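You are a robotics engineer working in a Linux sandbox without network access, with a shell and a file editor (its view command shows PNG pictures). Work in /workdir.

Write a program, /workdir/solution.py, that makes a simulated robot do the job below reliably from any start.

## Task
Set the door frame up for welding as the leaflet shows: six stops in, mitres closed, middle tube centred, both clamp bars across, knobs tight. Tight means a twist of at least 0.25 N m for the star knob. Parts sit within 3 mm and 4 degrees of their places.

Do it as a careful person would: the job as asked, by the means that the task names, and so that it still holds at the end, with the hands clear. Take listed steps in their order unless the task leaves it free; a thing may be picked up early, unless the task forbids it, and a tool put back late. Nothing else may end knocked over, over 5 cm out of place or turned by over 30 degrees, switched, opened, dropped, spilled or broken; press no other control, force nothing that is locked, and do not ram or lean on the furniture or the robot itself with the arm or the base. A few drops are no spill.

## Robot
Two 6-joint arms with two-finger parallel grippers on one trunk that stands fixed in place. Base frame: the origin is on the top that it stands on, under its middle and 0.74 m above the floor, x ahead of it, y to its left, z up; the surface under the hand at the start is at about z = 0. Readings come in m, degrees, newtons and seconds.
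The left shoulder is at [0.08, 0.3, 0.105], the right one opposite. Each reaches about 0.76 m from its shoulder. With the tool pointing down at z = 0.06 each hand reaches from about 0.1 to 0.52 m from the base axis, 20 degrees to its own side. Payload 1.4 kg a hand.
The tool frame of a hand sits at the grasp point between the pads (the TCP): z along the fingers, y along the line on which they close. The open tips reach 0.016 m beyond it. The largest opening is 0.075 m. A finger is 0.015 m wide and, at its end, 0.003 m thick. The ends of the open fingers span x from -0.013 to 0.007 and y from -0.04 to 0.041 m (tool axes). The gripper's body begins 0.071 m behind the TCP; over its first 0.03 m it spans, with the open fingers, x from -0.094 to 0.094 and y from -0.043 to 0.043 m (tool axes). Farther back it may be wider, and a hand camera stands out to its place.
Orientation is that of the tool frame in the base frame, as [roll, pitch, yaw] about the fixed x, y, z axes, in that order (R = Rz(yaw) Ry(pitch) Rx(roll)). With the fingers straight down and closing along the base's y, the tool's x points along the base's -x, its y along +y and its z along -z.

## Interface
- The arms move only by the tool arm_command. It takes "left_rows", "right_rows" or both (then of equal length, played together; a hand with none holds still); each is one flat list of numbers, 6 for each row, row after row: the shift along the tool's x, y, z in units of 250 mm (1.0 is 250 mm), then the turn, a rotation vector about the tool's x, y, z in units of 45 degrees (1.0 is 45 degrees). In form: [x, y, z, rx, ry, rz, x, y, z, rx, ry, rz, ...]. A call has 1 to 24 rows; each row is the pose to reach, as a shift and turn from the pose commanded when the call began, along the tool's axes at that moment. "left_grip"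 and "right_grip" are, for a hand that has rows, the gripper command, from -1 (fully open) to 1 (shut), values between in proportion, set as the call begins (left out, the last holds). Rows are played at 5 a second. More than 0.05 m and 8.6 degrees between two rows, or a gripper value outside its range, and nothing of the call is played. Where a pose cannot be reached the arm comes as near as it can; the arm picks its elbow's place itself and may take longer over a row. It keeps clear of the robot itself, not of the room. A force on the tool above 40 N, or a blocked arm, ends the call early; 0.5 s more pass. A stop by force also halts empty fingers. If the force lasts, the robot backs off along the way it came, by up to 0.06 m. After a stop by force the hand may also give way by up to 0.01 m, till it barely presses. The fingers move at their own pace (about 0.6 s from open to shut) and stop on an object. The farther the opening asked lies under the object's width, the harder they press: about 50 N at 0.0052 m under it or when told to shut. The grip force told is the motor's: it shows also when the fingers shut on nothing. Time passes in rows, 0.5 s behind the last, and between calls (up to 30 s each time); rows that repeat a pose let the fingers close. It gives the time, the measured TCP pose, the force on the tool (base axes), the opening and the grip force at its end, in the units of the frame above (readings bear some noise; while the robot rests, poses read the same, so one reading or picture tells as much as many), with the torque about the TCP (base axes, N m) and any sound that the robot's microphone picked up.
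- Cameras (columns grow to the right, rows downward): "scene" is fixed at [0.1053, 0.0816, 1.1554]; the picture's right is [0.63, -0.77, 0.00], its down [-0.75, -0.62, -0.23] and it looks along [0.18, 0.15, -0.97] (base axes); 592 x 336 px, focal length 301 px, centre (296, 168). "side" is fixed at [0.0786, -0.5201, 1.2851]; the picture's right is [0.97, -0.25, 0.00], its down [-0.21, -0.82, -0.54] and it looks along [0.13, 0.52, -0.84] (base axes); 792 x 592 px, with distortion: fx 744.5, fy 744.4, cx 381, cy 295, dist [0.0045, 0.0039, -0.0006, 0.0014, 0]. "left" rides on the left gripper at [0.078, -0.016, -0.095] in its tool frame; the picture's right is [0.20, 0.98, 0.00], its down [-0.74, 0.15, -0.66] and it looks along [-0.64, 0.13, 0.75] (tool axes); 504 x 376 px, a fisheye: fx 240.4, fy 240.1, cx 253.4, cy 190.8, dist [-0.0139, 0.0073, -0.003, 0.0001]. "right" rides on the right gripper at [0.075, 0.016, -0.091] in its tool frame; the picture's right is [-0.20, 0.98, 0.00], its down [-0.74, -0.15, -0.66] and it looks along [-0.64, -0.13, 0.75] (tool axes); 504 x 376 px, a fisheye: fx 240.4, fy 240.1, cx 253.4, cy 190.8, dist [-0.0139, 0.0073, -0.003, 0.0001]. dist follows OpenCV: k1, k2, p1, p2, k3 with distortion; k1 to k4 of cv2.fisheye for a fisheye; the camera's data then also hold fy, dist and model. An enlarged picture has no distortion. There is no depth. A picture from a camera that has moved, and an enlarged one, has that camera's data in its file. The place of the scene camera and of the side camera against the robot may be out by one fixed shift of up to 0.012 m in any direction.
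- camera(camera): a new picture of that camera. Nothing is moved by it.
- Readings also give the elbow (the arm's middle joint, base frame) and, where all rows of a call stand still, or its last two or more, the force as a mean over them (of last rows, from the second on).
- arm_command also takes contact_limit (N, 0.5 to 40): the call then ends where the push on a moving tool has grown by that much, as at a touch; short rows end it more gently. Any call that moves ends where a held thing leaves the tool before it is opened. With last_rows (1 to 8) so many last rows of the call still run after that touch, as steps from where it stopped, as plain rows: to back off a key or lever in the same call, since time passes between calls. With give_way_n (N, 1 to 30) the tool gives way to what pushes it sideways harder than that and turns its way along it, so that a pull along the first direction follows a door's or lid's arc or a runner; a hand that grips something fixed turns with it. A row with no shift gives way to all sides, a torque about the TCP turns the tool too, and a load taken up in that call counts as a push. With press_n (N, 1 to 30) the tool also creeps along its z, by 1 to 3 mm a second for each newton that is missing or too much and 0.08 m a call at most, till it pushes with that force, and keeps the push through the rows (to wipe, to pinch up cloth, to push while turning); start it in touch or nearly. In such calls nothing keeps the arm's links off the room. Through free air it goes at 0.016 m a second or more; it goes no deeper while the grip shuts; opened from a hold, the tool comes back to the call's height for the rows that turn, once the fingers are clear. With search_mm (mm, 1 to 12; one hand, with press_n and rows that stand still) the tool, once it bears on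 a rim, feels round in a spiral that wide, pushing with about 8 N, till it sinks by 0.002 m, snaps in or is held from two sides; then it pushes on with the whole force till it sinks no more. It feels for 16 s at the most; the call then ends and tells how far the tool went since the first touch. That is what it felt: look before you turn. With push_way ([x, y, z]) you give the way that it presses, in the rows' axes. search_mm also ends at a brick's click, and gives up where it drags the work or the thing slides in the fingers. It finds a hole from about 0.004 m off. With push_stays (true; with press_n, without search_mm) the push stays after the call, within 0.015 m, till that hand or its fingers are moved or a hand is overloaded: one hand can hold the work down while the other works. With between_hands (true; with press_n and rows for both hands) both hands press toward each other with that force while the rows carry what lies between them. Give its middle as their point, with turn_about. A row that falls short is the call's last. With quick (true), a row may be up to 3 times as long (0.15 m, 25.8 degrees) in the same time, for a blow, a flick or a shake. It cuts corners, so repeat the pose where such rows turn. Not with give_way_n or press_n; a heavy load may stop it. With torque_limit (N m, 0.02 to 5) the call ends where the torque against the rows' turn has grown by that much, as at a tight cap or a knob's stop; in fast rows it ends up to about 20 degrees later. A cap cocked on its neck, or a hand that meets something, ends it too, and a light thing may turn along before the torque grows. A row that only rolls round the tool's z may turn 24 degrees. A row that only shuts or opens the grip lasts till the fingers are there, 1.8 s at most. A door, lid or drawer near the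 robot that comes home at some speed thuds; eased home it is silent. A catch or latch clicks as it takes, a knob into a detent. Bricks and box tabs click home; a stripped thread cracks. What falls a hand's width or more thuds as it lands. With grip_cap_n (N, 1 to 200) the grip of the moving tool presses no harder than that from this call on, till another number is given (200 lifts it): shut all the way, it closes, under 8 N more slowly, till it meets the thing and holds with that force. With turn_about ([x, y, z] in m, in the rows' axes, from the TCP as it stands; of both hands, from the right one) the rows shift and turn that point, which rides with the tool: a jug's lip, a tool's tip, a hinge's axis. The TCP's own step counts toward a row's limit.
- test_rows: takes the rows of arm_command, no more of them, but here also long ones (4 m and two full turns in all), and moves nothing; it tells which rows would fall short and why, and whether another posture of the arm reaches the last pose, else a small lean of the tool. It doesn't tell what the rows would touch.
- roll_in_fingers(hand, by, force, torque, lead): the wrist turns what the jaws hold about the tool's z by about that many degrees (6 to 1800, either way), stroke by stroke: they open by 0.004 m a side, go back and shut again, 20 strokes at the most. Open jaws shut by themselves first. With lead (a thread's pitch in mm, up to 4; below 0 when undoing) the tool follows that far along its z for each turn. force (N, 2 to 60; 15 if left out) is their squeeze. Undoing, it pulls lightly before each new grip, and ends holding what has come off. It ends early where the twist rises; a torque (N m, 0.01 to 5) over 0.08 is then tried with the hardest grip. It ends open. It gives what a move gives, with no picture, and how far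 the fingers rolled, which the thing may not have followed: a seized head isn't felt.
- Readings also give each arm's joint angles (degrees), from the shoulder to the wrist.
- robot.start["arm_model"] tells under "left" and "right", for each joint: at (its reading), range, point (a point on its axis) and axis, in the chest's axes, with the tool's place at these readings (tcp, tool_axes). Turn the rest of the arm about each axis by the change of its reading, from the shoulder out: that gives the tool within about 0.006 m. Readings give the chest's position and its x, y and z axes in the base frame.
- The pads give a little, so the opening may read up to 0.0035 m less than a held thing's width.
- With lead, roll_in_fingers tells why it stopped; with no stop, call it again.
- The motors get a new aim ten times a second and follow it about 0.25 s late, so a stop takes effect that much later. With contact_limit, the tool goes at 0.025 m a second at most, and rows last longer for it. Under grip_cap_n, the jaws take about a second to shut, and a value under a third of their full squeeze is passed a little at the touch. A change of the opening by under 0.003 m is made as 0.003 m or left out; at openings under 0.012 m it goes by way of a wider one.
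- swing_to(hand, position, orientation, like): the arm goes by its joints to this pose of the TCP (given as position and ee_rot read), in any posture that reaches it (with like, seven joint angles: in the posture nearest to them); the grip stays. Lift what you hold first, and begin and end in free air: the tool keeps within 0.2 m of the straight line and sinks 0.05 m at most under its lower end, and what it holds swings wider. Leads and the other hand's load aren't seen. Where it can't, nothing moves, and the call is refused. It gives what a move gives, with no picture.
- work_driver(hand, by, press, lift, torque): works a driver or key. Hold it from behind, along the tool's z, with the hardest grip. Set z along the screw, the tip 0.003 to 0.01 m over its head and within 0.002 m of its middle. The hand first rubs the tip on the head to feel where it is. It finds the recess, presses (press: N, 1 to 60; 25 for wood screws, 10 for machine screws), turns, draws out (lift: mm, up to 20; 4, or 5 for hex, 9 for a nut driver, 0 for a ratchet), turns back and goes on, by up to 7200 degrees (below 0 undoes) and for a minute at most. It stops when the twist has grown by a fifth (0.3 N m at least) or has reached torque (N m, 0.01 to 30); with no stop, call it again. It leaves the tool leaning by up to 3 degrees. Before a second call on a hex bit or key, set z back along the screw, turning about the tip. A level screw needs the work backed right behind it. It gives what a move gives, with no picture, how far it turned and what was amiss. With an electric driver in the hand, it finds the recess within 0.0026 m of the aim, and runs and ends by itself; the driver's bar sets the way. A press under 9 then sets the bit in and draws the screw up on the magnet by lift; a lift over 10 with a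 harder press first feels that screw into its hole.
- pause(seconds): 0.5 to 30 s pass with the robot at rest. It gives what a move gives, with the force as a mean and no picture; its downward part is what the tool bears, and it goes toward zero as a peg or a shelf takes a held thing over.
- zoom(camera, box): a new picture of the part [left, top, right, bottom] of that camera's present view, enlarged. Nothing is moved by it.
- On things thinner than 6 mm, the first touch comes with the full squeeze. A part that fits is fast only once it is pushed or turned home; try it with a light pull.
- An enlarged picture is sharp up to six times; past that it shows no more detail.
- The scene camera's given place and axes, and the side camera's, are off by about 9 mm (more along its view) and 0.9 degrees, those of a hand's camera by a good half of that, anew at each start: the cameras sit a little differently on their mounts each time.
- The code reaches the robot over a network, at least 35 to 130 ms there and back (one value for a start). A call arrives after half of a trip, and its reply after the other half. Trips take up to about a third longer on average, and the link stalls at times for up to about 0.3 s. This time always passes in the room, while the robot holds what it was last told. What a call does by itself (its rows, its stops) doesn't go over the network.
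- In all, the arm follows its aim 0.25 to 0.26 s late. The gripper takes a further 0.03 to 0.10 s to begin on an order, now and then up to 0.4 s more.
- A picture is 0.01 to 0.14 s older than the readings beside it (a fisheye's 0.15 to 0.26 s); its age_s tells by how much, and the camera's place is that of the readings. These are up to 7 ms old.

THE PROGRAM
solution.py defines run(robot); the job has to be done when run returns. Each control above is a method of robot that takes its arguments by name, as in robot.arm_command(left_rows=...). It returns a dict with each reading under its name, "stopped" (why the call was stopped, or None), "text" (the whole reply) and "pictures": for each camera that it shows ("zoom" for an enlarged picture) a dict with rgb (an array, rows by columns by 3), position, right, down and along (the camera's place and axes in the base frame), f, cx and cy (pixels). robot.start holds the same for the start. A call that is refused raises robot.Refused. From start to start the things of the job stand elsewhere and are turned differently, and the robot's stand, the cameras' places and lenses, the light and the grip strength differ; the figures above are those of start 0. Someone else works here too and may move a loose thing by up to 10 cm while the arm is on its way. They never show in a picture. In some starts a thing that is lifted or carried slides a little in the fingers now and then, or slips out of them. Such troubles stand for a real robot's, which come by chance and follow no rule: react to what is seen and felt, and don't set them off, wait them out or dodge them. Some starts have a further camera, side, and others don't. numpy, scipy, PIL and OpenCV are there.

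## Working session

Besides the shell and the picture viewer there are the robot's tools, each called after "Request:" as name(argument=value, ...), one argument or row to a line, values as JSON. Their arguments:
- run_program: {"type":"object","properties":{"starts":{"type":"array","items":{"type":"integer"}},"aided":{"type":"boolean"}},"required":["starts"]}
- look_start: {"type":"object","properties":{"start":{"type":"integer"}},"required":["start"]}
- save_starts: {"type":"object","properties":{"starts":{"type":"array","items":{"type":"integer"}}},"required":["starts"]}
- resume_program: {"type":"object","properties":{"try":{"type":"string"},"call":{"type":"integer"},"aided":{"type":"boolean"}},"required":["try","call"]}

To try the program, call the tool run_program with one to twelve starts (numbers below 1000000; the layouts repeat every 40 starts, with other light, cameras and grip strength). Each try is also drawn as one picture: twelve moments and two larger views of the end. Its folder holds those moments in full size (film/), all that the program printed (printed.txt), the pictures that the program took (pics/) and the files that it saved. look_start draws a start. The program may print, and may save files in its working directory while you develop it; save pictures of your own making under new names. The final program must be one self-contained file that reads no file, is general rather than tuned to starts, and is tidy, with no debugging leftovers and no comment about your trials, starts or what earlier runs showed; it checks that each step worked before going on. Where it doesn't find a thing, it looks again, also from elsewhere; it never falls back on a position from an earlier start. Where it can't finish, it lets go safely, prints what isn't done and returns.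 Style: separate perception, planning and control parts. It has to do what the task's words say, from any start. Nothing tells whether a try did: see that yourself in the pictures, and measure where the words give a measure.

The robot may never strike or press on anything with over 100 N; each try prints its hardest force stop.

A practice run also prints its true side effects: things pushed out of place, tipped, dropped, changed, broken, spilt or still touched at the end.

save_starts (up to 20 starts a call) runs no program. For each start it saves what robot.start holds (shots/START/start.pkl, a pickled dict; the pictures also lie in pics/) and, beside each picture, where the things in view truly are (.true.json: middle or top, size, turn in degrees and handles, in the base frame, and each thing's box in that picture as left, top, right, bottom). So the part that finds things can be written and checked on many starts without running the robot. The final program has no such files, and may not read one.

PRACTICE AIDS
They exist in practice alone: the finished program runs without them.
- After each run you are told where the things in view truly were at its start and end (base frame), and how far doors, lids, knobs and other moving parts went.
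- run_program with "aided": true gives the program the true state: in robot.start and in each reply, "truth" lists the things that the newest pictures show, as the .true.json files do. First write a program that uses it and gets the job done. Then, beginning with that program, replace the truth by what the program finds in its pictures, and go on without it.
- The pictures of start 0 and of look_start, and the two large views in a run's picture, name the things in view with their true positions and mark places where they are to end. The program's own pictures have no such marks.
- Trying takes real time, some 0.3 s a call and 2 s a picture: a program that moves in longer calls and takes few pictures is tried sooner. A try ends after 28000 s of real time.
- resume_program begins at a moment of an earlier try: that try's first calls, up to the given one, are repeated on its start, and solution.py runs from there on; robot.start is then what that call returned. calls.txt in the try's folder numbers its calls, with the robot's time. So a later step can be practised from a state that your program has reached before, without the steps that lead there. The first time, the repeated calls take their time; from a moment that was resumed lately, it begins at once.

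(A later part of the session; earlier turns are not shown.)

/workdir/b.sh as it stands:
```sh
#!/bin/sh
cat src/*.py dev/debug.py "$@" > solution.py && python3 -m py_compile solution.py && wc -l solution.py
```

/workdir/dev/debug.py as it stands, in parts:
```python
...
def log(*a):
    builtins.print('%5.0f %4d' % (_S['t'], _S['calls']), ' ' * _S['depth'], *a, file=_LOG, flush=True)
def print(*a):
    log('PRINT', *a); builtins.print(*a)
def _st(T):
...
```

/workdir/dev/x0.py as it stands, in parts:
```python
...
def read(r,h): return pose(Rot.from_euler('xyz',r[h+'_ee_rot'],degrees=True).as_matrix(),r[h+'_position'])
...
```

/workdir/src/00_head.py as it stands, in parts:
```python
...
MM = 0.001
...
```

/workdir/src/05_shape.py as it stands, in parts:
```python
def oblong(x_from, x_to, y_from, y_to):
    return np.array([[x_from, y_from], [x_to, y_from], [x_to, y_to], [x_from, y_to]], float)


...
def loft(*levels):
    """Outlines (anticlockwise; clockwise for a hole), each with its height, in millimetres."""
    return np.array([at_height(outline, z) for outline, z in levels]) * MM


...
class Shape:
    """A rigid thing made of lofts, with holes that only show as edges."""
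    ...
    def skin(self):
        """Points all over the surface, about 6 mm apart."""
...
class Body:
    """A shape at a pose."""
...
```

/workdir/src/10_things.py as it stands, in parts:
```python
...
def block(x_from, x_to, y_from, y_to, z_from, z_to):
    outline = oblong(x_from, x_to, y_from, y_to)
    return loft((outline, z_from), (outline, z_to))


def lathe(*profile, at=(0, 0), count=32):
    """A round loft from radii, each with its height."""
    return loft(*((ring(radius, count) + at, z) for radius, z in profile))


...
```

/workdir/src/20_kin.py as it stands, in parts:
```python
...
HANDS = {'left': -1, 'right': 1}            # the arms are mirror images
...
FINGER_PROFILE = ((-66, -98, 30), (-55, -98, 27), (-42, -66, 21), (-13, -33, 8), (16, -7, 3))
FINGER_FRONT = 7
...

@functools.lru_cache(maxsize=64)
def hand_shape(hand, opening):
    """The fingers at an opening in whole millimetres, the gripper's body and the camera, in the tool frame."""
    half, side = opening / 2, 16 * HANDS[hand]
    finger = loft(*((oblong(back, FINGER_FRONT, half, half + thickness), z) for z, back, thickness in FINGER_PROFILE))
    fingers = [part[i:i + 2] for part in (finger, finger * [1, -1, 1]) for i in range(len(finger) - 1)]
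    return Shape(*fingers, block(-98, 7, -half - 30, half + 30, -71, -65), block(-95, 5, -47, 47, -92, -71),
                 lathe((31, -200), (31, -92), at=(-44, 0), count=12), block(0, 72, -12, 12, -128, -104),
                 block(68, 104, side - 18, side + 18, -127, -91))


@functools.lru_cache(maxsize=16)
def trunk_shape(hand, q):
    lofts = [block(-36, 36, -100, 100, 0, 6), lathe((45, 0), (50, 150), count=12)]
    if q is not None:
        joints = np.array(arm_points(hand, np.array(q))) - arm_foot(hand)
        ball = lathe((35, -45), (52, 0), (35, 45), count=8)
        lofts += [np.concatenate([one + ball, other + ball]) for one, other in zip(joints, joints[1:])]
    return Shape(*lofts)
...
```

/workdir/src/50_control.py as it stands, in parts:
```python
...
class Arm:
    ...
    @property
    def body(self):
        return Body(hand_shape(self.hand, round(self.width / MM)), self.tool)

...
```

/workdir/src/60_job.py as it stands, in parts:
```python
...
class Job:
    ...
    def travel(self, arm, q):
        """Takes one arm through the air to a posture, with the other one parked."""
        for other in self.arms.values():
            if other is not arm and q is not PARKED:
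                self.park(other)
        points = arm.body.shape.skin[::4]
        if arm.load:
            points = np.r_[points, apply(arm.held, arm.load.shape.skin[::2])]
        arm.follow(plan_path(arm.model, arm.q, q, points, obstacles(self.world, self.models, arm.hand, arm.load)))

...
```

Request:
run_program(
  starts=[2],
)

```text
start 2: the program ran to its end; ended at 1822 s after 1376 calls; force stops 0; side effects: none; picture: runs/015_start2/film.png
truly, at the start (base frame, m): round stop middle [0.218, -0.355, 0.021], turned 75.0 degrees; round stop middle [0.206, -0.288, 0.021], turned -35.0 degrees; round stop middle [0.088, -0.116, 0.021], turned -110.0 degrees; round stop middle [0.188, 0.065, 0.021], turned -74.0 degrees; round stop middle [0.154, 0.007, 0.021], turned 120.0 degrees; round stop middle [0.293, -0.423, 0.021], turned -80.0 degrees; long frame tube middle [0.45, 0.332, 0.01], turned 102.0 degrees; long frame tube middle [0.379, 0.3, 0.01], turned -89.0 degrees; short frame tube middle [0.258, 0.228, 0.01], turned -150.0 degrees; short frame tube middle [0.211, 0.502, 0.01], turned 26.0 degrees; middle tube middle [0.178, 0.333, 0.01], turned -48.0 degrees; clamp bar middle [0.586, -0.292, 0.006], turned 44.0 degrees; clamp bar middle [0.456, -0.247, 0.006], turned 21.0 degrees; star knob middle [0.489, -0.456, 0.015], turned -61.0 degrees; star knob middle [0.464, -0.347, 0.015], turned 171.0 degrees; door frame leaflet middle [0.67, 0.034, 0.133], turned -87.0 degrees
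truly, at the end (base frame, m): round stop middle [0.218, -0.355, 0.021], turned 75.0 degrees; round stop middle [0.206, -0.288, 0.021], turned -35.0 degrees; round stop middle [0.088, -0.116, 0.021], turned -110.0 degrees; round stop middle [0.188, 0.065, 0.021], turned -74.0 degrees; round stop middle [0.154, 0.007, 0.021], turned 120.0 degrees; round stop middle [0.293, -0.423, 0.021], turned -80.0 degrees; long frame tube middle [0.45, 0.332, 0.01], turned 102.0 degrees; long frame tube middle [0.379, 0.3, 0.01], turned -89.0 degrees; short frame tube middle [0.258, 0.228, 0.01], turned -150.0 degrees; short frame tube middle [0.211, 0.502, 0.01], turned 26.0 degrees; middle tube middle [0.178, 0.333, 0.01], turned -48.0 degrees; clamp bar middle [0.586, -0.292, 0.006], turned 44.0 degrees; clamp bar middle [0.349, -0.006, 0.03], turned 81.0 degrees; star knob middle [0.489, -0.456, 0.015], turned -61.0 degrees; star knob middle [0.464, -0.347, 0.015], turned 171.0 degrees; door frame leaflet middle [0.67, 0.034, 0.133], turned -87.0 degrees
t where it was
a stop is not where it was
a stop is not where it was
a long tube is not where it was
a long tube is not where it was
a long tube is not where it was
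a long tube is not where it was
a long tube is not where it was
a long tube is not where it was
a long tube is not where it was
a long tube is not where it was
a long tube is not where it was
a long tube is not where it was
a long tube is not where it was
a long tube is not where it was
a long tube is not where it was
a long tube is not where it was
a long tube is not where it was
a long tube is not where it was
a short tube is not where it was
a short tube is not where it was
a short tube is not where it was
a short tube is not where it was
a short tube is not where it was
a short tube is not where it was
a short tube is not where it was
a short tube is not where it was
a short tube is not where it was
a short tube is not where it was
a short tube is not where it was
a short tube is not where it was
a short tube is not where it was
a short tube is not where it was
a short tube is not where it was
a short tube is not where it was
a middle tube is not where it was
a middle tube is not where it was
a middle tube is not where it was
a middle tube is not where it was
a middle tube is not where it was
a middle tube is not where it was
a middle tube is not where it was
a middle tube is not where it was
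a middle tube is not where it was
a middle tube is not where it was
a middle tube is not where it was
a middle tube is not where it was
a middle tube is not where it was
a middle tube is not where it was
a middle tube is not where it was
a middle tube is not where it was
the clamp bar does not show in the fingers
a clamp bar is not where it was
a clamp bar is not where it was
the clamp bar does not show in the fingers
a clamp bar is not where it was
a clamp bar is not where it was
a clamp bar is not where it was
"solution.py", line 1534, in work
    self.let_go()
    ~~~~~~~~~~~^^
  File "solution.py", line 1514, in let_go
    arm.move_to(raised(arm.tool, 0.03))
    ~~~~~~~~~~~^^^^^^^^^^^^^^^^^^^^^^^^
  File "solution.py", line 1557, in g
    try: r = f(self, *a, **k)
             ~^^^^^^^^^^^^^^^
  File "solution.py", line 1292, in move_to
    self.follow(straight(self.model, self.tool, tool, step), **options)
                ~~~~~~~~^^^^^^^^^^^^^^^^^^^^^^^^^^^^^^^^^^^
  File "solution.py", line 983, in straight
    raise Trouble('a place is out of reach')
<run_path>.Trouble: a place is out of reach
```

```bash
cd /workdir/runs/015_start2 && head -20 log.txt | cut -c1-330; tail -3 log.txt; ls | head -20
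```

```text
   76   38   calibrate left 10 0.55 [ 0.03  0.22 -0.24 -1.5   2.31  0.96] [-21.8   -6.22  -2.25]
  126   62   calibrate right 10 0.45 [ 0.65  0.19  0.12 -1.16  0.44  2.5 ] [-12.7   -7.1    0.28]
  126   62  get_ready -> [ 0.34 -0.    0.02] stop[198, -292, 20] stop[177, 61, 20] stop[143, 3, 20] stop[211, -358, 20] stop[286, -426, 20] stop[78, -121, 20] longt[366, 299, 10] longt[436, 332, 10] short[197, 499, 10] short[246, 225, 10] middl[165, 329, 10] clamp[578, -291, 6] clamp[448, -248, 6] stark[457, -347, 14] stark[483,
  126   62  pick right stop None at [ 198. -292.   20.] lean 0 gap 16 q [ -3. -15. 138.  58.  90.  25.]
  128   63   set_opening -> 40.0 w 40.0
  131   65   fit#1 stop share 0.00 moved [0. 0. 0. 0. 0. 0.]
  131   65  PRINT a stop is not where it was
  133   66  set_opening -> 54.0 w 54.0
  134   67  move_to -> err [ 1.9  0.2  1.2 -0.  -0.2  0.3] F [0.6, 0.7, -2.2]
  141   79  survey -> stop[177, 61, 20] stop[143, 3, 20] stop[211, -358, 20] stop[286, -426, 20] stop[78, -121, 20] longt[366, 299, 10] longt[436, 332, 10] short[197, 499, 10] short[246, 225, 10] middl[165, 329, 10] clamp[578, -291, 6] clamp[448, -248, 6] stark[457, -347, 14] stark[483, -456, 14] stop[198, -292, 20] n=15
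  141   79  pick left stop None at [177.  61.  20.] lean 0 gap 16 q [ 52.   8. 116.  57.  88.  51.]
  145   80   set_opening -> 40.0 w 40.0
  153   83   fit#2 stop share 0.00 moved [0. 0. 0. 0. 0. 0.]
  153   83  PRINT a stop is not where it was
  154   84  set_opening -> 54.0 w 54.0
  156   85  move_to -> err [ 0.3 -0.3 -1.5  0.3  0.2 -0. ] F [1.8, 0.1, -1.9]
  164   97  survey -> stop[143, 3, 20] stop[211, -358, 20] stop[286, -426, 20] stop[78, -121, 20] longt[366, 299, 10] longt[436, 332, 10] short[197, 499, 10] short[246, 225, 10] middl[165, 329, 10] clamp[578, -291, 6] clamp[448, -248, 6] stark[457, -347, 14] stark[483, -456, 14] stop[198, -292, 20] stop[177, 61, 20] n=15
  164   97  pick left stop None at [143.   3.  20.] lean 0 gap 16 q [  78.    9.  116.   57.   88. -103.]
  168   98   set_opening -> 40.0 w 40.0
  179  102   fit#3 stop share 0.00 moved [0. 0. 0. 0. 0. 0.]
<run_path>.Trouble: a place is out of reach

 1822 1376  END real 799 cpu 210
calls.txt
film
film.png
log.txt
pics
printed.txt
sheet00.jpg
sheet01.jpg
sheet02.jpg
sheet03.jpg
solution.py
```

View /workdir/runs/015_start2/sheet00.jpg

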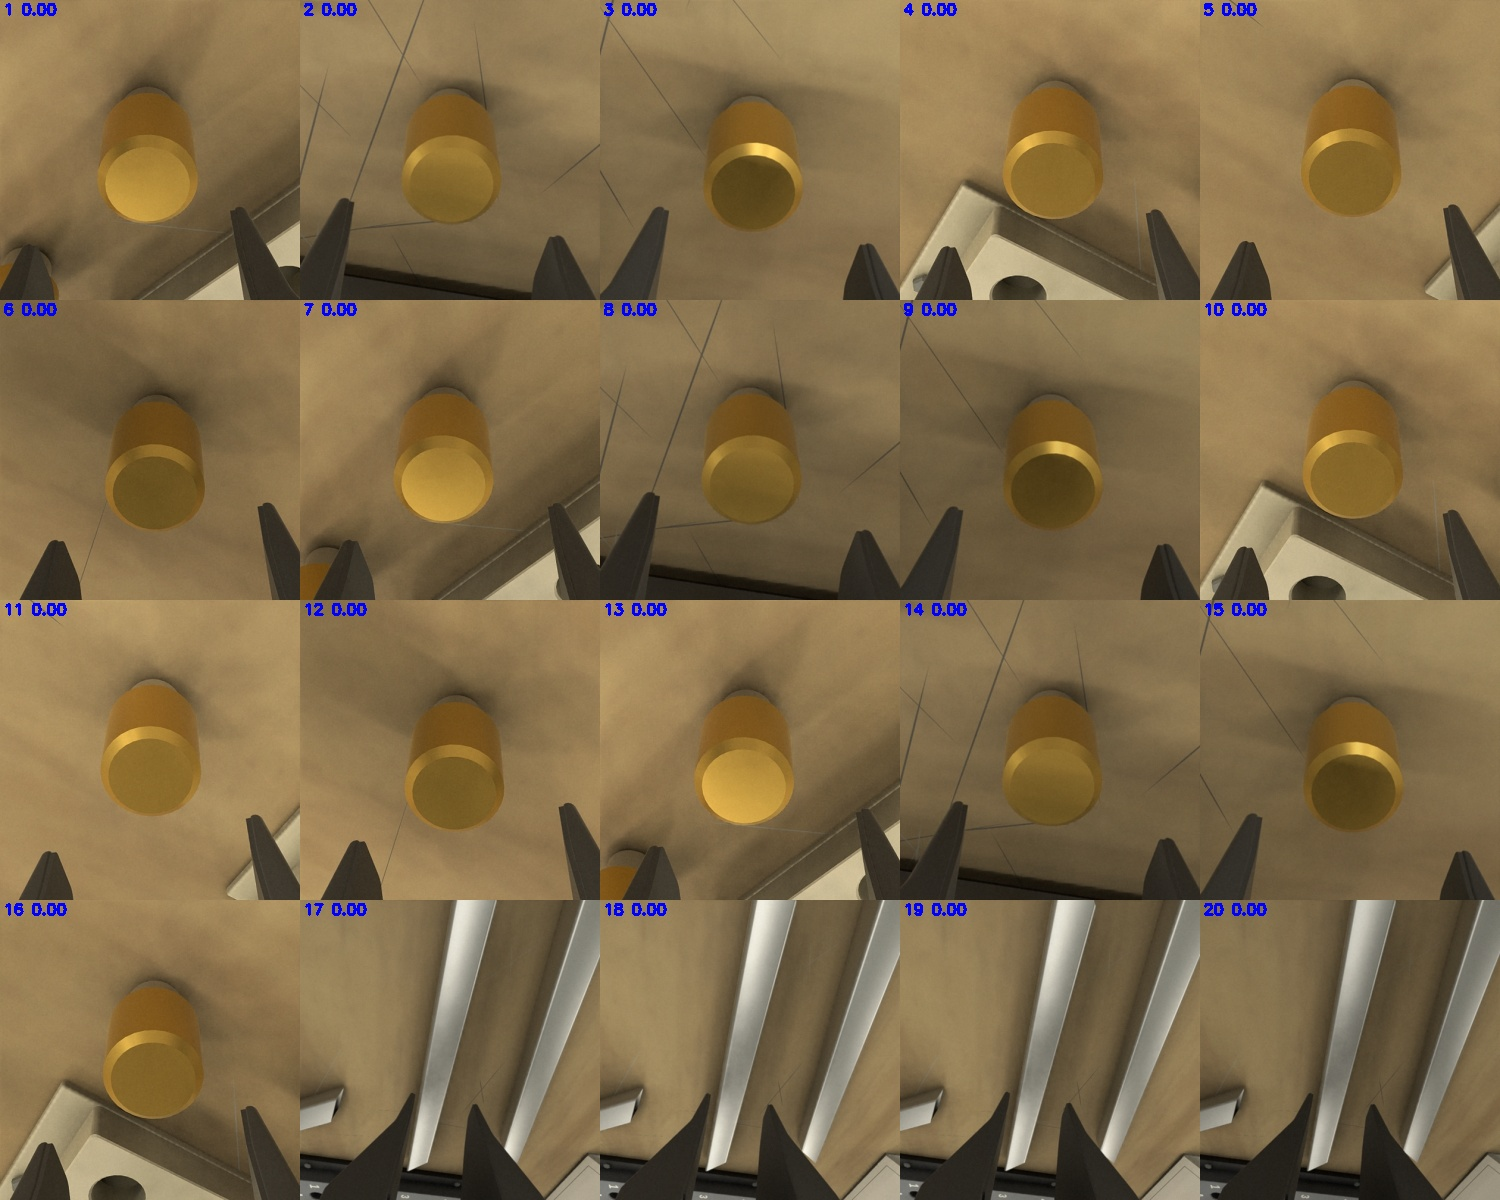

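```bash
cd /workdir && python3 - <<'E'
s=open('src/20_kin.py').read()
old=s[s.index("@functools.lru_cache(maxsize=64)\ndef hand_shape"):s.index("@functools.lru_cache(maxsize=16)")]
new='''@functools.lru_cache(maxsize=64)
def finger_shape(opening):
    """The fingers at an opening in whole millimetres, in the tool frame."""
    half = opening / 2
    finger = loft(*((oblong(back, FINGER_FRONT, half, half + thickness), z) for z, back, thickness in FINGER_PROFILE))
    return Shape(*(one[i:i + 2] for one in (finger, finger * [1, -1, 1]) for i in range(len(finger) - 1)))


@functools.lru_cache(maxsize=64)
def hand_shape(hand, opening):
    """The fingers, the gripper's body and the camera."""
    rail, side = opening / 2 + 30, 16 * HANDS[hand]
    return Shape(*finger_shape(opening).lofts, block(-98, 7, -rail, rail, -71, -65), block(-95, 5, -47, 47, -92, -71),
                 lathe((31, -200), (31, -92), at=(-44, 0), count=12), block(0, 72, -12, 12, -128, -104),
                 block(68, 104, side - 18, side + 18, -127, -91))


'''
open('src/20_kin.py','w').write(s.replace(old,new))
s=open('src/50_control.py').read()
s=s.replace('''    def body(self):
        return Body(hand_shape(self.hand, round(self.width / MM)), self.tool)''','''    def fingers(self):
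        return Body(finger_shape(round(self.width / MM)), self.tool)''')
open('src/50_control.py','w').write(s)
s=open('src/60_job.py').read()
s=s.replace("arm.body.shape.skin[::4]","hand_shape(arm.hand, round(arm.width / MM)).skin[::4]").replace("arm.body","arm.fingers")
open('src/60_job.py','w').write(s)
s=open('dev/debug.py').read()
s=s.replace("    log('PRINT', *a); builtins.print(*a)","    log('PRINT', *a); builtins.print(*a); _S['prints'] = _S.get('prints', 0) + 1\n    if _S['prints'] > _S.get('maxprints', 5): raise SystemExit")
open('dev/debug.py','w').write(s)
E
./b.sh
```

```text
1622 solution.py
```

Request:
run_program(
  starts=[2],
)

```text
start 2: the program ran to its end; ended at 755 s after 495 calls; force stops 0; side effects: star knob is still touched; picture: runs/016_start2/film.png
truly, at the start (base frame, m): round stop middle [0.218, -0.355, 0.021], turned 75.0 degrees; round stop middle [0.206, -0.288, 0.021], turned -35.0 degrees; round stop middle [0.088, -0.116, 0.021], turned -110.0 degrees; round stop middle [0.188, 0.065, 0.021], turned -74.0 degrees; round stop middle [0.154, 0.007, 0.021], turned 120.0 degrees; round stop middle [0.293, -0.423, 0.021], turned -80.0 degrees; long frame tube middle [0.45, 0.332, 0.01], turned 102.0 degrees; long frame tube middle [0.379, 0.3, 0.01], turned -89.0 degrees; short frame tube middle [0.258, 0.228, 0.01], turned -150.0 degrees; short frame tube middle [0.211, 0.502, 0.01], turned 26.0 degrees; middle tube middle [0.178, 0.333, 0.01], turned -48.0 degrees; clamp bar middle [0.586, -0.292, 0.006], turned 44.0 degrees; clamp bar middle [0.456, -0.247, 0.006], turned 21.0 degrees; star knob middle [0.489, -0.456, 0.015], turned -61.0 degrees; star knob middle [0.464, -0.347, 0.015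], turned 171.0 degrees; door frame leaflet middle [0.67, 0.034, 0.133], turned -87.0 degrees
truly, at the end (base frame, m): round stop middle [0.325, -0.125, 0.03], turned 30.0 degrees; round stop middle [0.275, -0.075, 0.03], turned -4.0 degrees; round stop middle [0.425, 0.075, 0.03], turned -51.0 degrees; round stop middle [0.375, 0.125, 0.03], turned -43.0 degrees; round stop middle [0.275, 0.075, 0.03], turned -61.0 degrees; round stop middle [0.425, -0.075, 0.03], turned 161.0 degrees; long frame tube middle [0.403, 0.004, 0.034], turned 90.0 degrees; long frame tube middle [0.297, 0.005, 0.034], turned -90.0 degrees; short frame tube middle [0.352, 0.102, 0.054], turned 179.0 degrees; short frame tube middle [0.347, -0.099, 0.034], turned 2.0 degrees; middle tube middle [0.351, 0.0, 0.034], turned 0.0 degrees; clamp bar middle [0.35, 0.049, 0.05], turned 91.0 degrees; clamp bar middle [0.349, -0.05, 0.05], turned -90.0 degrees; star knob middle [0.489, -0.456, 0.015], turned -61.0 degrees; star knob middle [0.35, -0.051, 0.086], turned -1.0 degrees; door frame leaflet middle [0.67, 0.034, 0.133], turned -87.0 degrees
```

```bash
cd /workdir/runs/016_start2 && sed -n '4,50p' log.txt | cut -c1-150; echo ...; grep -n -A200 'pick left long' log.txt | cut -c1-150 | grep -v set_opening | head -120; tail -1 log.txt
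```

```text
  121   62  pick left stop None at [143.   3.  20.] lean 0 gap 16 q [  78.    9.  116.   57.   88. -103.]
  123   63   set_opening -> 40.0 w 40.0
  142   69   fit#1 stop share 0.63 moved [-0.  -0.7  1.9  0.   0.   0.7]
  144   70   move_to -> err [ 0.4  1.6  0.2 -0.2  0.1  0.1] F [-0.1, 1.3, 1.3]
  144   70   settle -> True err [ 0.4  1.6  0.2 -0.2  0.1  0.1] F [-0.1, 1.3, 1.3]
  145   71   move_to -> err [ 0.4  1.1  1.9 -0.   0.   0.2] F [0.4, -0.1, 1.7]
  146   72   settle -> True err [ 0.4 -0.1 -0.  -0.   0.   0.2] F [0.2, -0.2, 1.4]
  148   73   set_opening -> 0.0 w 23.0
  150   74   move_to -> err [ 0.8  0.6 -4.9  0.9  0.2 -0. ] F [-0.1, 0.2, -3.6]
  150   74  put_in_seat left stop B1 at [264.  72.  28.] lean 0 gap 16 q [ 39.  19. 100.  62.  88.  39.]
  158   77   fit#2 stop share 0.58 moved [ 1.4 -0.   0.3  0.6 -0.   0. ]
  158   78   fit#3 plate share 0.77 moved [-1.4  0.3 -0.4  0.4  0.1 -0.2]
  159   79   move_to -> err [ 0.7 -0.1 -2.1  0.2 -0.2 -0. ] F [2.6, -2.6, -0.7]
  168   86   settle -> True err [-0.3  0.2 -0.8  0.1  0.   0.2] F [-0.4, 0.8, -3.2]
  170   87   move_to -> err [-0.6 -0.7  4.6 -0.2  0.  -0.1] F [1.6, 1.5, 7.1]
  172   88   set_opening -> 40.0 w 40.0
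  174   89   move_to -> err [ 0.4  0.9 -0.6 -0.1 -0.  -0.1] F [0.5, -0.1, -1.8]
  174   90    fit#4 plate share 0.77 moved [ 0.4  0.7 -1.   0.1  0.1  0.3]
  174   91    fit#5 stop share 0.66 moved [ 0.1 -0.5  1.3 -0.3 -0.   0. ]
  174   91   inspect -> stop [ 0.1 -0.5  1.3 -0.3 -0.  -0. ]
  174   91  pick left stop None at [177.  61.  20.] lean 0 gap 16 q [ 52.   8. 116.  57.  88.  51.]
  176   92   set_opening -> 40.0 w 40.0
  178   94   fit#6 stop share 0.58 moved [-1.8 -0.9  1.   0.   0.  -1. ]
  180   95   move_to -> err [ 0.8  1.2  0.8 -0.1  0.1  0.3] F [0.4, 0.7, 0.9]
  180   95   settle -> True err [ 0.8  1.2  0.8 -0.1  0.1  0.3] F [0.4, 0.7, 0.9]
  181   96   move_to -> err [ 0.2  0.6  0.3  0.   0.1 -0.1] F [0.7, 0.7, 1.7]
  181   96   settle -> True err [ 0.2  0.6  0.3  0.   0.1 -0.1] F [0.7, 0.7, 1.7]
  183   97   set_opening -> 0.0 w 22.9
  185   98   move_to -> err [ 0.6 -0.  -1.2  0.4  0.2 -0.1] F [0.2, 0.5, -2.3]
  185   98  put_in_seat left stop A3 at [364. 123.  28.] lean 0 gap 16 q [22. 28. 88. 66. 88. 52.]
  188  100   fit#7 stop share 0.59 moved [ 0.1 -0.2 -0.5 -0.5  0.3  0. ]
  188  101   fit#8 plate share 0.76 moved [-3.7 -0.6 -1.2  0.2  0.5 -0.4]
  190  102   move_to -> err [ 1.3  1.2 -1.7  0.4  0.   0.3] F [0.1, 0.1, 1.1]
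  193  104   settle -> True err [ 0.3 -0.3 -0.4  0.3 -0.2 -0.2] F [1.1, -1.0, -1.7]
  195  105   move_to -> err [ 0.7  0.7  4.7  0.4 -0.  -0.3] F [1.1, 0.8, 7.4]
  197  106   set_opening -> 40.0 w 39.9
  198  107   move_to -> err [ 0.9 -0.6 -0.1 -0.2  0.  -0. ] F [0.2, 0.1, -1.8]
  198  108    fit#9 plate share 0.79 moved [ 1.7  1.9 -1.3  0.5 -0.   0.4]
  198  109    fit#10 stop share 0.64 moved [ 0.7 -0.8  0.7 -0.3 -0.3 -0. ]
  198  109   inspect -> stop [ 0.2 -1.   0.7 -0.4 -0.1 -0. ]
  198  109  pick right stop None at [ 198. -292.   20.] lean 0 gap 16 q [ -3. -15. 138.  58.  90.  25.]
  200  110   set_opening -> 40.0 w 40.0
  214  115   fit#11 stop share 0.62 moved [-3.  -0.7  0.2  0.   0.  -0.3]
  216  116   move_to -> err [-0.2 -0.8 -1.1  0.1  0.1  0.1] F [2.9, 1.0, 0.5]
  216  116   settle -> True err [-0.2 -0.8 -1.1  0.1  0.1  0.1] F [2.9, 1.0, 0.5]
  217  117   move_to -> err [-0.2 -1.3 -0.3 -0.1  0.3  0. ] F [-1.0, -1.5, 1.6]
  217  117   settle -> True err [-0.2 -1.3 -0.3 -0.1  0.3  0. ] F [-1.0, -1.5, 1.6]
...
124:  356  211  pick left long tube None at [366. 299.  10.] lean 0 gap 16 q [  7.  17. 109.  55.  88. -83.]
126-  365  215   fit#31 long tube share 0.76 moved [ 0.3 -0.2 -4.   0.   0.   0.2]
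127-  367  216   move_to -> err [ 1.1 -1.7  2.4  0.  -0.2 -0.4] F [-0.2, 0.0, 0.5]
128-  368  217   settle -> True err [ 0.5 -1.6 -0.3  0.1 -0.1 -0. ] F [-0.8, 0.1, 0.6]
129-  370  218   move_to -> err [ 1.  -1.4  0.1  0.  -0.2 -0.2] F [-0.1, -1.7, 1.4]
130-  370  218   settle -> True err [ 1.  -1.4  0.1  0.  -0.2 -0.2] F [-0.1, -1.7, 1.4]
132-  373  220   move_to -> err [-0.9 -0.3 -2.8 -0.1  0.6  0.1] F [-0.4, -0.8, -3.4]
133-  373  220  put_in_seat left long tube row 1 at [287.  -3.  33.] lean 0 gap 16 q [ 54.  35.  78.  69.  88. -37.]
134-  377  222   fit#32 long tube share 0.75 moved [ 0.3 -0.4  0.  -0.3  0.2 -0.2]
135-  377  223   fit#33 plate share 0.77 moved [0.  0.9 0.2 0.1 0.3 0.1]
136-  379  224   move_to -> err [-2.6 -2.8 -3.4 -0.   0.5 -0.2] F [-0.4, -0.8, 0.8]
137-  384  228   settle -> True err [-0.3  0.4 -1.   0.1 -0.1  0.2] F [0.7, -2.1, -1.7]
138-  387  229   move_to -> err [-0.  -2.  -1.6 -0.1  0.1  0. ] F [1.0, -1.5, 1.8]
139-  388  230   move_to -> err [ 3.  -2.2 -1.  -0.3  0.3 -0. ] F [3.6, -4.3, 1.0]
140-  399  239   settle -> True err [ 0.  -0.2  0.4 -0.   0.   0.1] F [3.7, -3.0, -1.4]
142-  402  241   move_to -> err [ 0.7 -0.9  1.7 -0.2 -0.1 -0. ] F [-0.3, 0.2, -2.0]
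143-  402  242    fit#34 plate share 0.76 moved [-1.9 -0.5  0.  -0.1  0.2 -0. ]
144-  402  243    fit#35 long tube share 0.69 moved [1.7 0.7 0.  0.  0.  1.5]
145-  402  243   inspect -> long tube [ 0.7 -1.7  0.   0.   0.   1.5]
146:  402  243  pick left long tube None at [436. 332.  10.] lean 10 gap 16 q [ -4.  30.  87.  62.  78. -82.]
148-  408  246   fit#36 long tube share 0.73 moved [-0.  -2.  -4.7  0.   0.  -0.2]
149-  409  247   move_to -> err [-1.3  1.7  0.2  0.2  0.3  0. ] F [4.8, 1.1, 0.8]
150-  410  248   settle -> True err [ 1.2  0.8  0.9  0.2 -0.2 -0.1] F [0.1, 0.6, -1.4]
151-  412  249   move_to -> err [-2.8  0.8 -2.   0.1  0.4  0.1] F [0.5, 0.2, 1.6]
152-  418  254   settle -> True err [-0.   0.2  0.6  0.   0.1  0.4] F [1.5, -0.1, -1.0]
154-  421  256   move_to -> err [-1.4 -0.2 -3.9 -0.1  0.9 -0.1] F [-0.6, -0.4, -4.1]
155-  421  256  put_in_seat left long tube row 4 at [392.  -2.  33.] lean 10 gap 16 q [ 41.  46.  58.  71.  80. -49.]
156-  426  258   fit#37 long tube share 0.78 moved [0.2 0.1 0.4 0.7 0.1 0. ]
157-  426  259   fit#38 plate share 0.80 moved [ 1.8  0.7  0.4 -0.2  0.   0.1]
158-  427  260   move_to -> err [-3.1 -0.4 -4.2  0.7  0.4 -0.4] F [4.8, -4.5, 0.5]
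159-  441  272   settle -> False err [-0.6  0.1  0.   0.1  0.2 -0. ] F [2.2, -0.1, -1.1]
160-  444  273   move_to -> err [-1.1  0.4 -0.1  0.3  0.4  0.1] F [4.9, -4.1, -0.3]
161-  445  274   move_to -> err [-2.6 -0.3 -2.   0.4  0.4 -0.1] F [-8.0, 3.9, -1.9]
162-  460  286   settle -> False err [-2.4 -0.2 -1.4  0.4  0.5 -0.1] F [-0.7, -0.4, -2.3]
164-  463  288   move_to -> err [ 1.6 -1.3  0.9 -0.3 -0.5 -0.1] F [-6.9, 4.4, -2.4]
165-  463  289    fit#39 plate share 0.77 moved [-3.  -1.3 -1.2  0.1  0.1 -0. ]
166-  463  290    fit#40 long tube share 0.64 moved [ 0.5 -0.3 -0.   0.   0.   0.7]
167-  463  290   inspect -> long tube [ 0.3  0.5 -0.   0.   0.   0.7]
168-  463  290  pick left short tube None at [246. 225.  10.] lean 10 gap 16 q [ 18. -10. 136.  49.  95.  48.]
170-  470  294   fit#41 short tube share 0.69 moved [-0.1  1.8 -2.6  0.   0.   0.7]
171-  472  295   move_to -> err [ 0.3 -0.4  1.   0.1 -0.1 -0.3] F [-0.5, -1.1, 0.7]
172-  472  295   settle -> True err [ 0.3 -0.4  1.   0.1 -0.1 -0.3] F [-0.5, -1.1, 0.7]
173-  473  296   move_to -> err [-0.7 -0.   1.   0.1  0.  -0.2] F [-0.2, -1.1, 1.5]
174-  473  296   settle -> True err [-0.7 -0.   1.   0.1  0.  -0.2] F [-0.2, -1.1, 1.5]
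176-  477  298   move_to -> err [ 0.3  0.3 -1.1 -0.  -0.2  0.1] F [0.3, -1.8, -3.2]
177-  477  298  put_in_seat left short tube column A at [339. 100.  33.] lean 10 gap 16 q [ 33.  18. 101.  54.  93.  32.]
178-  480  300   fit#42 short tube share 0.74 moved [-1.8 -0.1  1.   0.1 -0.3 -0.9]
179-  480  301   fit#43 plate share 0.82 moved [ 0.6 -0.4 -0.8  0.4 -0.1  0.1]
180-  481  302   move_to -> err [0.5 2.5 0.2 0.2 0.2 0.3] F [0.3, 0.9, 1.5]
181-  486  306   settle -> True err [-0.1 -0.2 -0.6  0.1  0.  -0.2] F [-1.8, 0.7, -1.4]
182-  489  307   move_to -> err [-0.7 -0.5 16.6 -0.2 -0.2 -0.3] F [1.2, 0.2, 16.4]
183-  490  308   move_to -> err [-0.6  0.8 17.6 -0.2 -0.3 -0.5] F [1.8, 0.1, 17.6]
184-  505  320   settle -> False err [-0.2  0.2 17.6 -0.5 -0.3 -0.3] F [-1.4, -0.4, 15.3]
186-  508  322   move_to -> err [ 1.4  0.   0.9 -0.3 -0.4  0.1] F [-0.7, 0.2, -2.3]
187-  508  323    fit#44 plate share 0.73 moved [-1.2  0.2 -0.6  0.1  0.3 -0.2]
188-  508  324    fit#45 short tube share 0.43 moved [ 0.4  0.   0.   0.   0.  -0. ]
189-  508  324   inspect -> short tube [ 0.4  0.   0.   0.   0.  -0. ]
190-  508  324  pick left short tube None at [197. 499.  10.] lean 30 gap 16 q [-57. -13. 142.  26.  73. -27.]
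192-  515  328   fit#46 short tube share 0.81 moved [-4.4  3.3 -1.2  0.   0.  -0. ]
193-  516  329   move_to -> err [ 0.8 -1.6 -2.3 -0.   0.1  0.1] F [0.6, -1.0, 2.0]
194-  516  329   settle -> True err [ 0.8 -1.6 -2.3 -0.   0.1  0.1] F [0.6, -1.0, 2.0]
195-  518  330   move_to -> err [ 0.7 -1.4 -0.1 -0.2  0.2  0.1] F [-0.1, 0.0, 1.4]
196-  518  330   settle -> True err [ 0.7 -1.4 -0.1 -0.2  0.2  0.1] F [-0.1, 0.0, 1.4]
198-  521  332   move_to -> err [-1.6  0.4 -2.3 -0.   0.2 -0.3] F [2.1, -0.4, -2.8]
199-  521  332  put_in_seat left short tube column F at [ 341. -104.   33.] lean 30 gap 16 q [ 57.  42.  66.  56. 113.  53.]
200-  529  335   fit#47 short tube share 0.80 moved [ 2.3  0.7 -1.7  0.3  0.4 -0.1]
201-  529  336   fit#48 plate share 0.77 moved [ 0.2  1.3  1.2 -0.4  0.4  0.1]
202-  530  337   move_to -> err [-2.4 -0.2 -2.1  0.4  0.2 -0.1] F [3.5, -6.4, 0.9]
203-  536  342   settle -> True err [ 0.4 -0.1  0.6 -0.5 -0.1  0.1] F [1.2, -1.7, -2.3]
204-  539  343   move_to -> err [-0.  -1.9 10.6 -0.7 -0.2 -0.4] F [1.1, -1.9, 7.7]
205-  540  344   move_to -> err [ 0.3 -2.8  9.6 -0.5 -0.3 -0.6] F [1.5, -2.3, 8.4]
206-  555  356   settle -> False err [ 0.6  0.6  0.3 -0.1 -0.3  0.1] F [1.8, -2.4, -1.3]
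208-  558  358   move_to -> err [-0.5 -0.2 -0.  -0.3 -0.3  0. ] F [-3.8, 5.6, -1.8]
209-  558  359    fit#49 plate share 0.74 moved [-0.6 -1.7 -0.1  0.  -0.3  0. ]
210-  558  360    fit#50 short tube share 0.58 moved [-2.6  1.3  0.1  0.   0.   1.7]
211-  558  360   inspect -> short tube [ 2.6 -1.3  0.1  0.   0.   1.7]
212-  558  360  pick left middle tube None at [165. 329.  10.] lean 0 gap 16 q [ -4. -24. 148.  58.  88. -52.]
214-  565  364   fit#51 middle tube share 0.71 moved [-2.3  2.2 -0.9  0.   0.  -0.7]
215-  567  365   move_to -> err [ 1.   1.1 -0.8 -0.   0.2  0. ] F [-0.3, -1.9, 2.4]
216-  567  365   settle -> True err [ 1.   1.1 -0.8 -0.   0.2  0. ] F [-0.3, -1.9, 2.4]
217-  568  366   move_to -> err [ 0.2  0.9 -0.3  0.   0.1  0.2] F [-0.3, 1.2, 2.1]
218-  568  366   settle -> True err [ 0.2  0.9 -0.3  0.   0.1  0.2] F [-0.3, 1.2, 2.1]
220-  572  368   move_to -> err [ 2.6 -0.4  0.6 -0.1 -0.4  0.1] F [0.0, 0.1, -2.8]
221-  572  368  put_in_seat left middle tube the middle at [340.  -2.  33.] lean 0 gap 16 q [41. 41. 68. 73. 88. 41.]
222-  578  371   fit#52 middle tube share 0.68 moved [ 0.1 -0.   0.2  0.2 -0.4 -0.2]
223-  578  372   fit#53 plate share 0.73 moved [-0.6  0.7  0.4  0.   0.3 -0.2]
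224-  580  373   move_to -> err [ 0.7 -0.3  0.6  0.  -0.3  0.1] F [4.1, -4.0, 0.3]
225-  586  378   settle -> True err [ 0.4  0.2  0.   0.1 -0.   0.1] F [1.7, -1.4, -0.9]
226-  588  379   move_to -> err [-0.6  0.8  2.2  0.2 -0.1 -0. ] F [3.6, -2.9, 0.3]
227-  589  380   move_to -> err [-0.6  0.4 -1.1  0.2 -0.  -0. ] F [-0.2, 0.2, 1.9]
228-  604  392   settle -> False err [ 0.2 -0.3  0.9 -0.  -0.1  0.1] F [2.9, -3.7, -0.1]
230-  608  394   move_to -> err [ 0.4 -0.3  0.8 -0.2 -0.5 -0.1] F [-4.5, 4.5, -1.9]
231-  608  395    fit#54 plate share 0.74 moved [-0.7  0.  -0.1 -0.1  0.2  0. ]
232-  608  396    fit#55 middle tube share 0.71 moved [ 1.1 -1.   0.   0.   0.   0.2]
233-  608  396   inspect -> middle tube [ 1.1 -1.   0.   0.   0.   0.2]
234-  608  396  pick right clamp bar None at [ 448. -248.    6.] lean 10 gap 16 q [   9.   32.   86.   65.   80. -105.]
236-  628  404   fit#56 clamp bar share 0.82 moved [-2.3 -1.8 -2.1  0.   0.  -0.7]
237-  630  405   move_to -> err [-0.5  2.3  1.4  0.   0.   0.2] F [0.3, 0.9, 1.6]
238-  632  406   settle -> True err [-0.6  1.3  1.   0.   0.  -0. ] F [-1.1, 0.0, 0.5]
239-  633  407   move_to -> err [-1.7  1.  -0.6  0.1 -0.1 -0.2] F [-0.2, -0.2, 1.9]
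240-  633  407   settle -> True err [-1.7  1.  -0.6  0.1 -0.1 -0.2] F [-0.2, -0.2, 1.9]
242-  636  409   move_to -> err [-0.5 -0.5 -3.6 -0.1  0.4 -0.1] F [2.0, 0.2, -2.7]
243-  636  409  put_in_seat right clamp bar the right stud at [340. -52.  49.] lean 10 gap 16 q [39. 26. 86. 61. 96. 36.]
244-  642  412   fit#57 clamp bar share 0.79 moved [ 0.2 -0.1  0.3 -0.1  0.6  0.5]
245-  642  413   fit#58 plate share 0.80 moved [-1.9 -0.5 -0.  -0.1  0.3  0.1]
246-  644  414   move_to -> err [ 0.2 -1.3 -0.3  0.   0.4 -0.5] F [3.1, 2.5, 0.5]
247-  645  415   settle -> True err [ 0.2 -0.2 -0.4 -0.2  0.1 -0.1] F [2.1, 1.8, 0.3]
248-  648  416   move_to -> err [ 0.6  0.  -0.9 -0.1 -0.2  0.1] F [0.0, 0.6, -0.1]
249-  649  417   move_to -> err [ 1.6  0.5 -0.   0.1 -0.3  0. ] F [-0.1, -0.8, 0.0]
250-  664  429   settle -> False err [ 1.5  0.6 -0.4  0.1 -0.3 -0. ] F [1.9, 0.3, -0.7]
252-  667  431   move_to -> err [ 0.7  0.6  1.3  0.2 -0.2 -0.1] F [0.0, -0.6, -1.3]
253-  667  432    fit#59 plate share 0.73 moved [ 2.4  0.1  0.1  0.1 -0.3  0. ]
254-  667  433    fit#60 clamp bar share 0.78 moved [-0.   0.6 -0.1  0.   0.  -0.2]
255-  667  433   inspect -> clamp bar [-0.   0.6 -0.1  0.   0.  -0.2]
256-  667  433  pick right clamp bar None at [ 578. -291.    6.] lean 20 gap 16 q [  5.  52.  52.  64. 105.  47.]
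258-  672  436   fit#61 clamp bar share 0.93 moved [ 1.2  0.  -1.1  0.   0.  -0.1]
259-  674  437   move_to -> err [ 0.1 -3.9 -3.2 -0.1  0.3 -0.4] F [0.2, -0.5, 1.8]
260-  675  438   settle -> True err [ 0.4 -0.3 -4.1  0.   0.2 -0.1] F [-0.1, -0.3, 0.0]
261-  677  439   move_to -> err [-0.8 -0.3 -0.9  0.  -0.  -0. ] F [4.1, 0.7, 0.3]
262-  677  439   settle -> True err [-0.8 -0.3 -0.9  0.  -0.  -0. ] F [4.1, 0.7, 0.3]
  755  495  END real 363 cpu 31
```

View /workdir/runs/016_start2/sheet02.jpg

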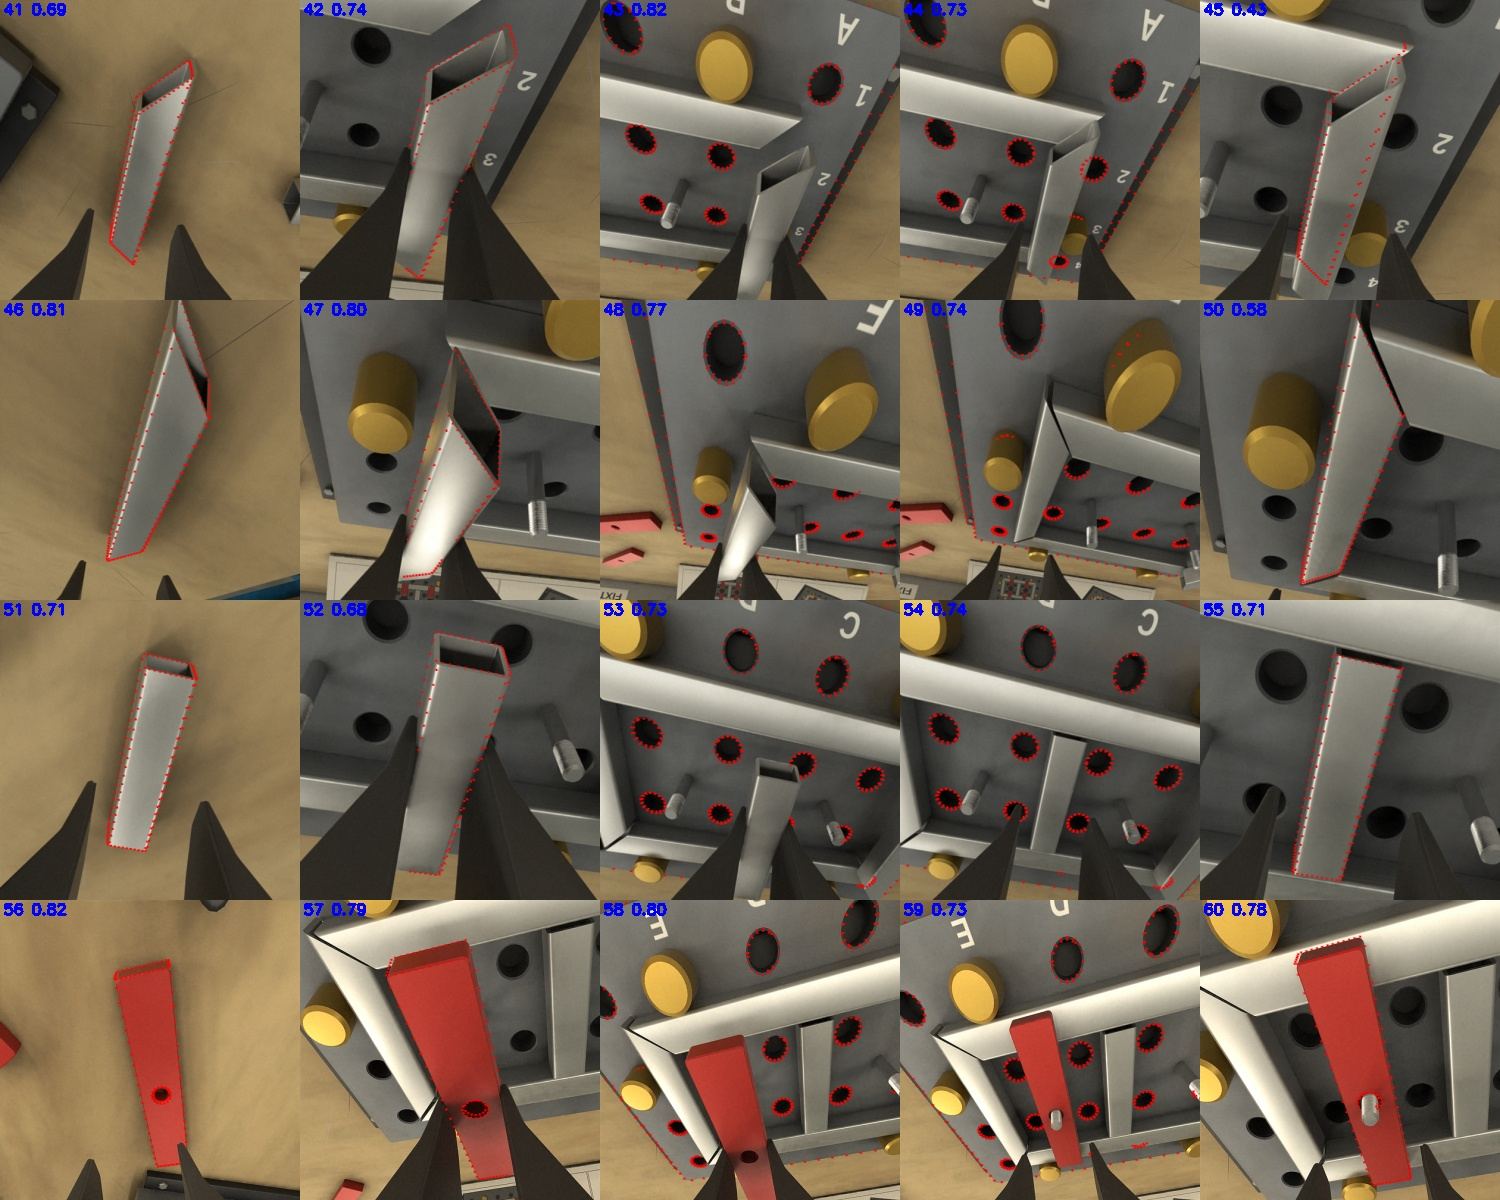

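```bash
cd /workdir && tail -22 runs/016_start2/log.txt | cut -c1-140; tail -3 runs/016_start2/calls.txt | cut -c1-200; cat > solution.py <<'E'
import numpy as np, cv2
def run(robot):
    out=open('log.txt','w')
    def show(tag,r):
        t=[(x['name'][:5],x['centre'],x['yaw'],x['tilt']) for x in robot.camera(camera='right').get('truth',[]) if ('knob' in x['name'] or 'bar' in x['name']) and abs(x['centre'][1]+.05)<.03]
        print(tag,r['time'],r['right_position'],r['right_ee_rot'],r['right_force'],r['right_ft_torque'],r['right_width'],r['stopped'],t,file=out)
        print('   ',[l for l in r['text'].split('\n') if not l.startswith(('left','right','chest','time'))],{k:v for k,v in r.items() if not k.startswith(('left','right','chest','time','text','pictures','truth'))},file=out,flush=True)
    show('start',robot.start)
    show('press',robot.arm_command(right_rows=[0]*6*8,press_n=4))
    for i in range(4):
        r=robot.roll_in_fingers(hand='right',by=[180,360,1800,1800][i],force=15,torque=0.4,lead=1.25)
        show('roll',r)
        if r['stopped'] : break
E
```

```text
  714  466   settle -> False err [ 0.9  2.1  0.1  0.5 -0.2  0. ] F [1.3, 2.5, -1.4]
  715  467   set_opening -> 40.0 w 40.2
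  717  468   move_to -> err [ 1.3  1.2  0.3 -0.1  0.   0. ] F [-3.0, -5.0, -1.8]
  717  469    fit#64 plate share 0.60 moved [-0.1  3.2 -0.1  0.2 -0.1 -0. ]
  717  470    fit#65 clamp bar share 0.87 moved [ 1.3  0.5 -0.   0.   0.   0.4]
  717  470   inspect -> clamp bar [ 1.3  0.4 -0.   0.   0.   0.4]
  717  470  pick right star knob None at [ 457. -347.   14.] lean 0 gap 16 q [-11.  39.  74.  68.  90.  54.]
  719  471   set_opening -> 52.0 w 52.2
  723  473   fit#66 star knob share 0.59 moved [-1.1 -0.9 -3.4  0.   0.  -0.4]
  725  474   move_to -> err [ 1.8 -3.9  2.3 -0.  -0.4 -0.5] F [5.2, -1.8, 1.3]
  726  475   settle -> True err [ 0.6  0.5  1.7 -0.1 -0.7 -0.1] F [4.9, -1.3, 1.7]
  727  476   move_to -> err [-1.2  0.4 -2.4  0.2  0.5 -0.1] F [-1.5, 0.8, 1.3]
  732  480   settle -> True err [-0.4  0.   0.6  0.  -0.5  0.1] F [-1.3, -0.4, 0.0]
  734  481   set_opening -> 0.0 w 34.8
  736  482   move_to -> err [-1.5  0.5  0.  -0.  -0.2  0. ] F [0.6, -0.2, -2.7]
  736  482  put_in_seat right star knob the right stud at [340. -52.  69.] lean 0 gap 16 q [ 47.  28.  79.  74.  90. -76.]
  743  485   fit#67 star knob share 0.49 moved [-0.5  1.3  1.  -0.9 -0.6 -0.1]
  743  486   fit#68 plate share 0.69 moved [-1.3  0.  -0.1 -0.   0.2 -0.1]
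  745  487   move_to -> err [-1.7  3.5  1.2 -0.  -0.2  0.7] F [3.8, 3.4, 0.8]
  755  495   settle -> True err [-0.  -0.2  0.  -0.2  0.  -0.1] F [1.8, 2.8, 0.5]
  755  495  exit
  755  495  END real 363 cpu 31
493 752.4 s arm_command
494 753.6 s arm_command
495 754.8 s arm_command
```

Request:
resume_program(
  try="016_start2",
  call=495,
  aided=true,
)

```text
start 2: the program ran to its end; ended at 947 s after 11 calls; force stops 0; side effects: clamp bar is still touched; star knob is still touched; picture: runs/017_start2/film.png
truly, at the start (base frame, m): round stop middle [0.218, -0.355, 0.021], turned 75.0 degrees; round stop middle [0.206, -0.288, 0.021], turned -35.0 degrees; round stop middle [0.088, -0.116, 0.021], turned -110.0 degrees; round stop middle [0.188, 0.065, 0.021], turned -74.0 degrees; round stop middle [0.154, 0.007, 0.021], turned 120.0 degrees; round stop middle [0.293, -0.423, 0.021], turned -80.0 degrees; long frame tube middle [0.45, 0.332, 0.01], turned 102.0 degrees; long frame tube middle [0.379, 0.3, 0.01], turned -89.0 degrees; short frame tube middle [0.258, 0.228, 0.01], turned -150.0 degrees; short frame tube middle [0.211, 0.502, 0.01], turned 26.0 degrees; middle tube middle [0.178, 0.333, 0.01], turned -48.0 degrees; clamp bar middle [0.586, -0.292, 0.006], turned 44.0 degrees; clamp bar middle [0.456, -0.247, 0.006], turned 21.0 degrees; star knob middle [0.489, -0.456, 0.015], turned -61.0 degrees; star knob middle [0.464, -0.347, 0.015], turned 171.0 degrees; door frame leaflet middle [0.67, 0.034, 0.133], turned -87.0 degrees
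truly, at the end (base frame, m): round stop middle [0.325, -0.125, 0.03], turned 30.0 degrees; round stop middle [0.275, -0.075, 0.03], turned -4.0 degrees; round stop middle [0.425, 0.075, 0.03], turned -51.0 degrees; round stop middle [0.375, 0.125, 0.03], turned -43.0 degrees; round stop middle [0.275, 0.075, 0.03], turned -61.0 degrees; round stop middle [0.425, -0.075, 0.03], turned 161.0 degrees; long frame tube middle [0.403, 0.004, 0.034], turned 90.0 degrees; long frame tube middle [0.297, 0.005, 0.034], turned -90.0 degrees; short frame tube middle [0.352, 0.102, 0.054], turned 179.0 degrees; short frame tube middle [0.347, -0.099, 0.034], turned 2.0 degrees; middle tube middle [0.351, 0.0, 0.034], turned 0.0 degrees; clamp bar middle [0.35, 0.049, 0.05], turned 90.0 degrees; clamp bar middle [0.349, -0.05, 0.05], turned -161.0 degrees; star knob middle [0.489, -0.456, 0.015], turned -61.0 degrees; star knob middle [0.35, -0.05, 0.077], turned 125.0 degrees; door frame leaflet middle [0.67, 0.034, 0.133], turned -87.0 degrees
```

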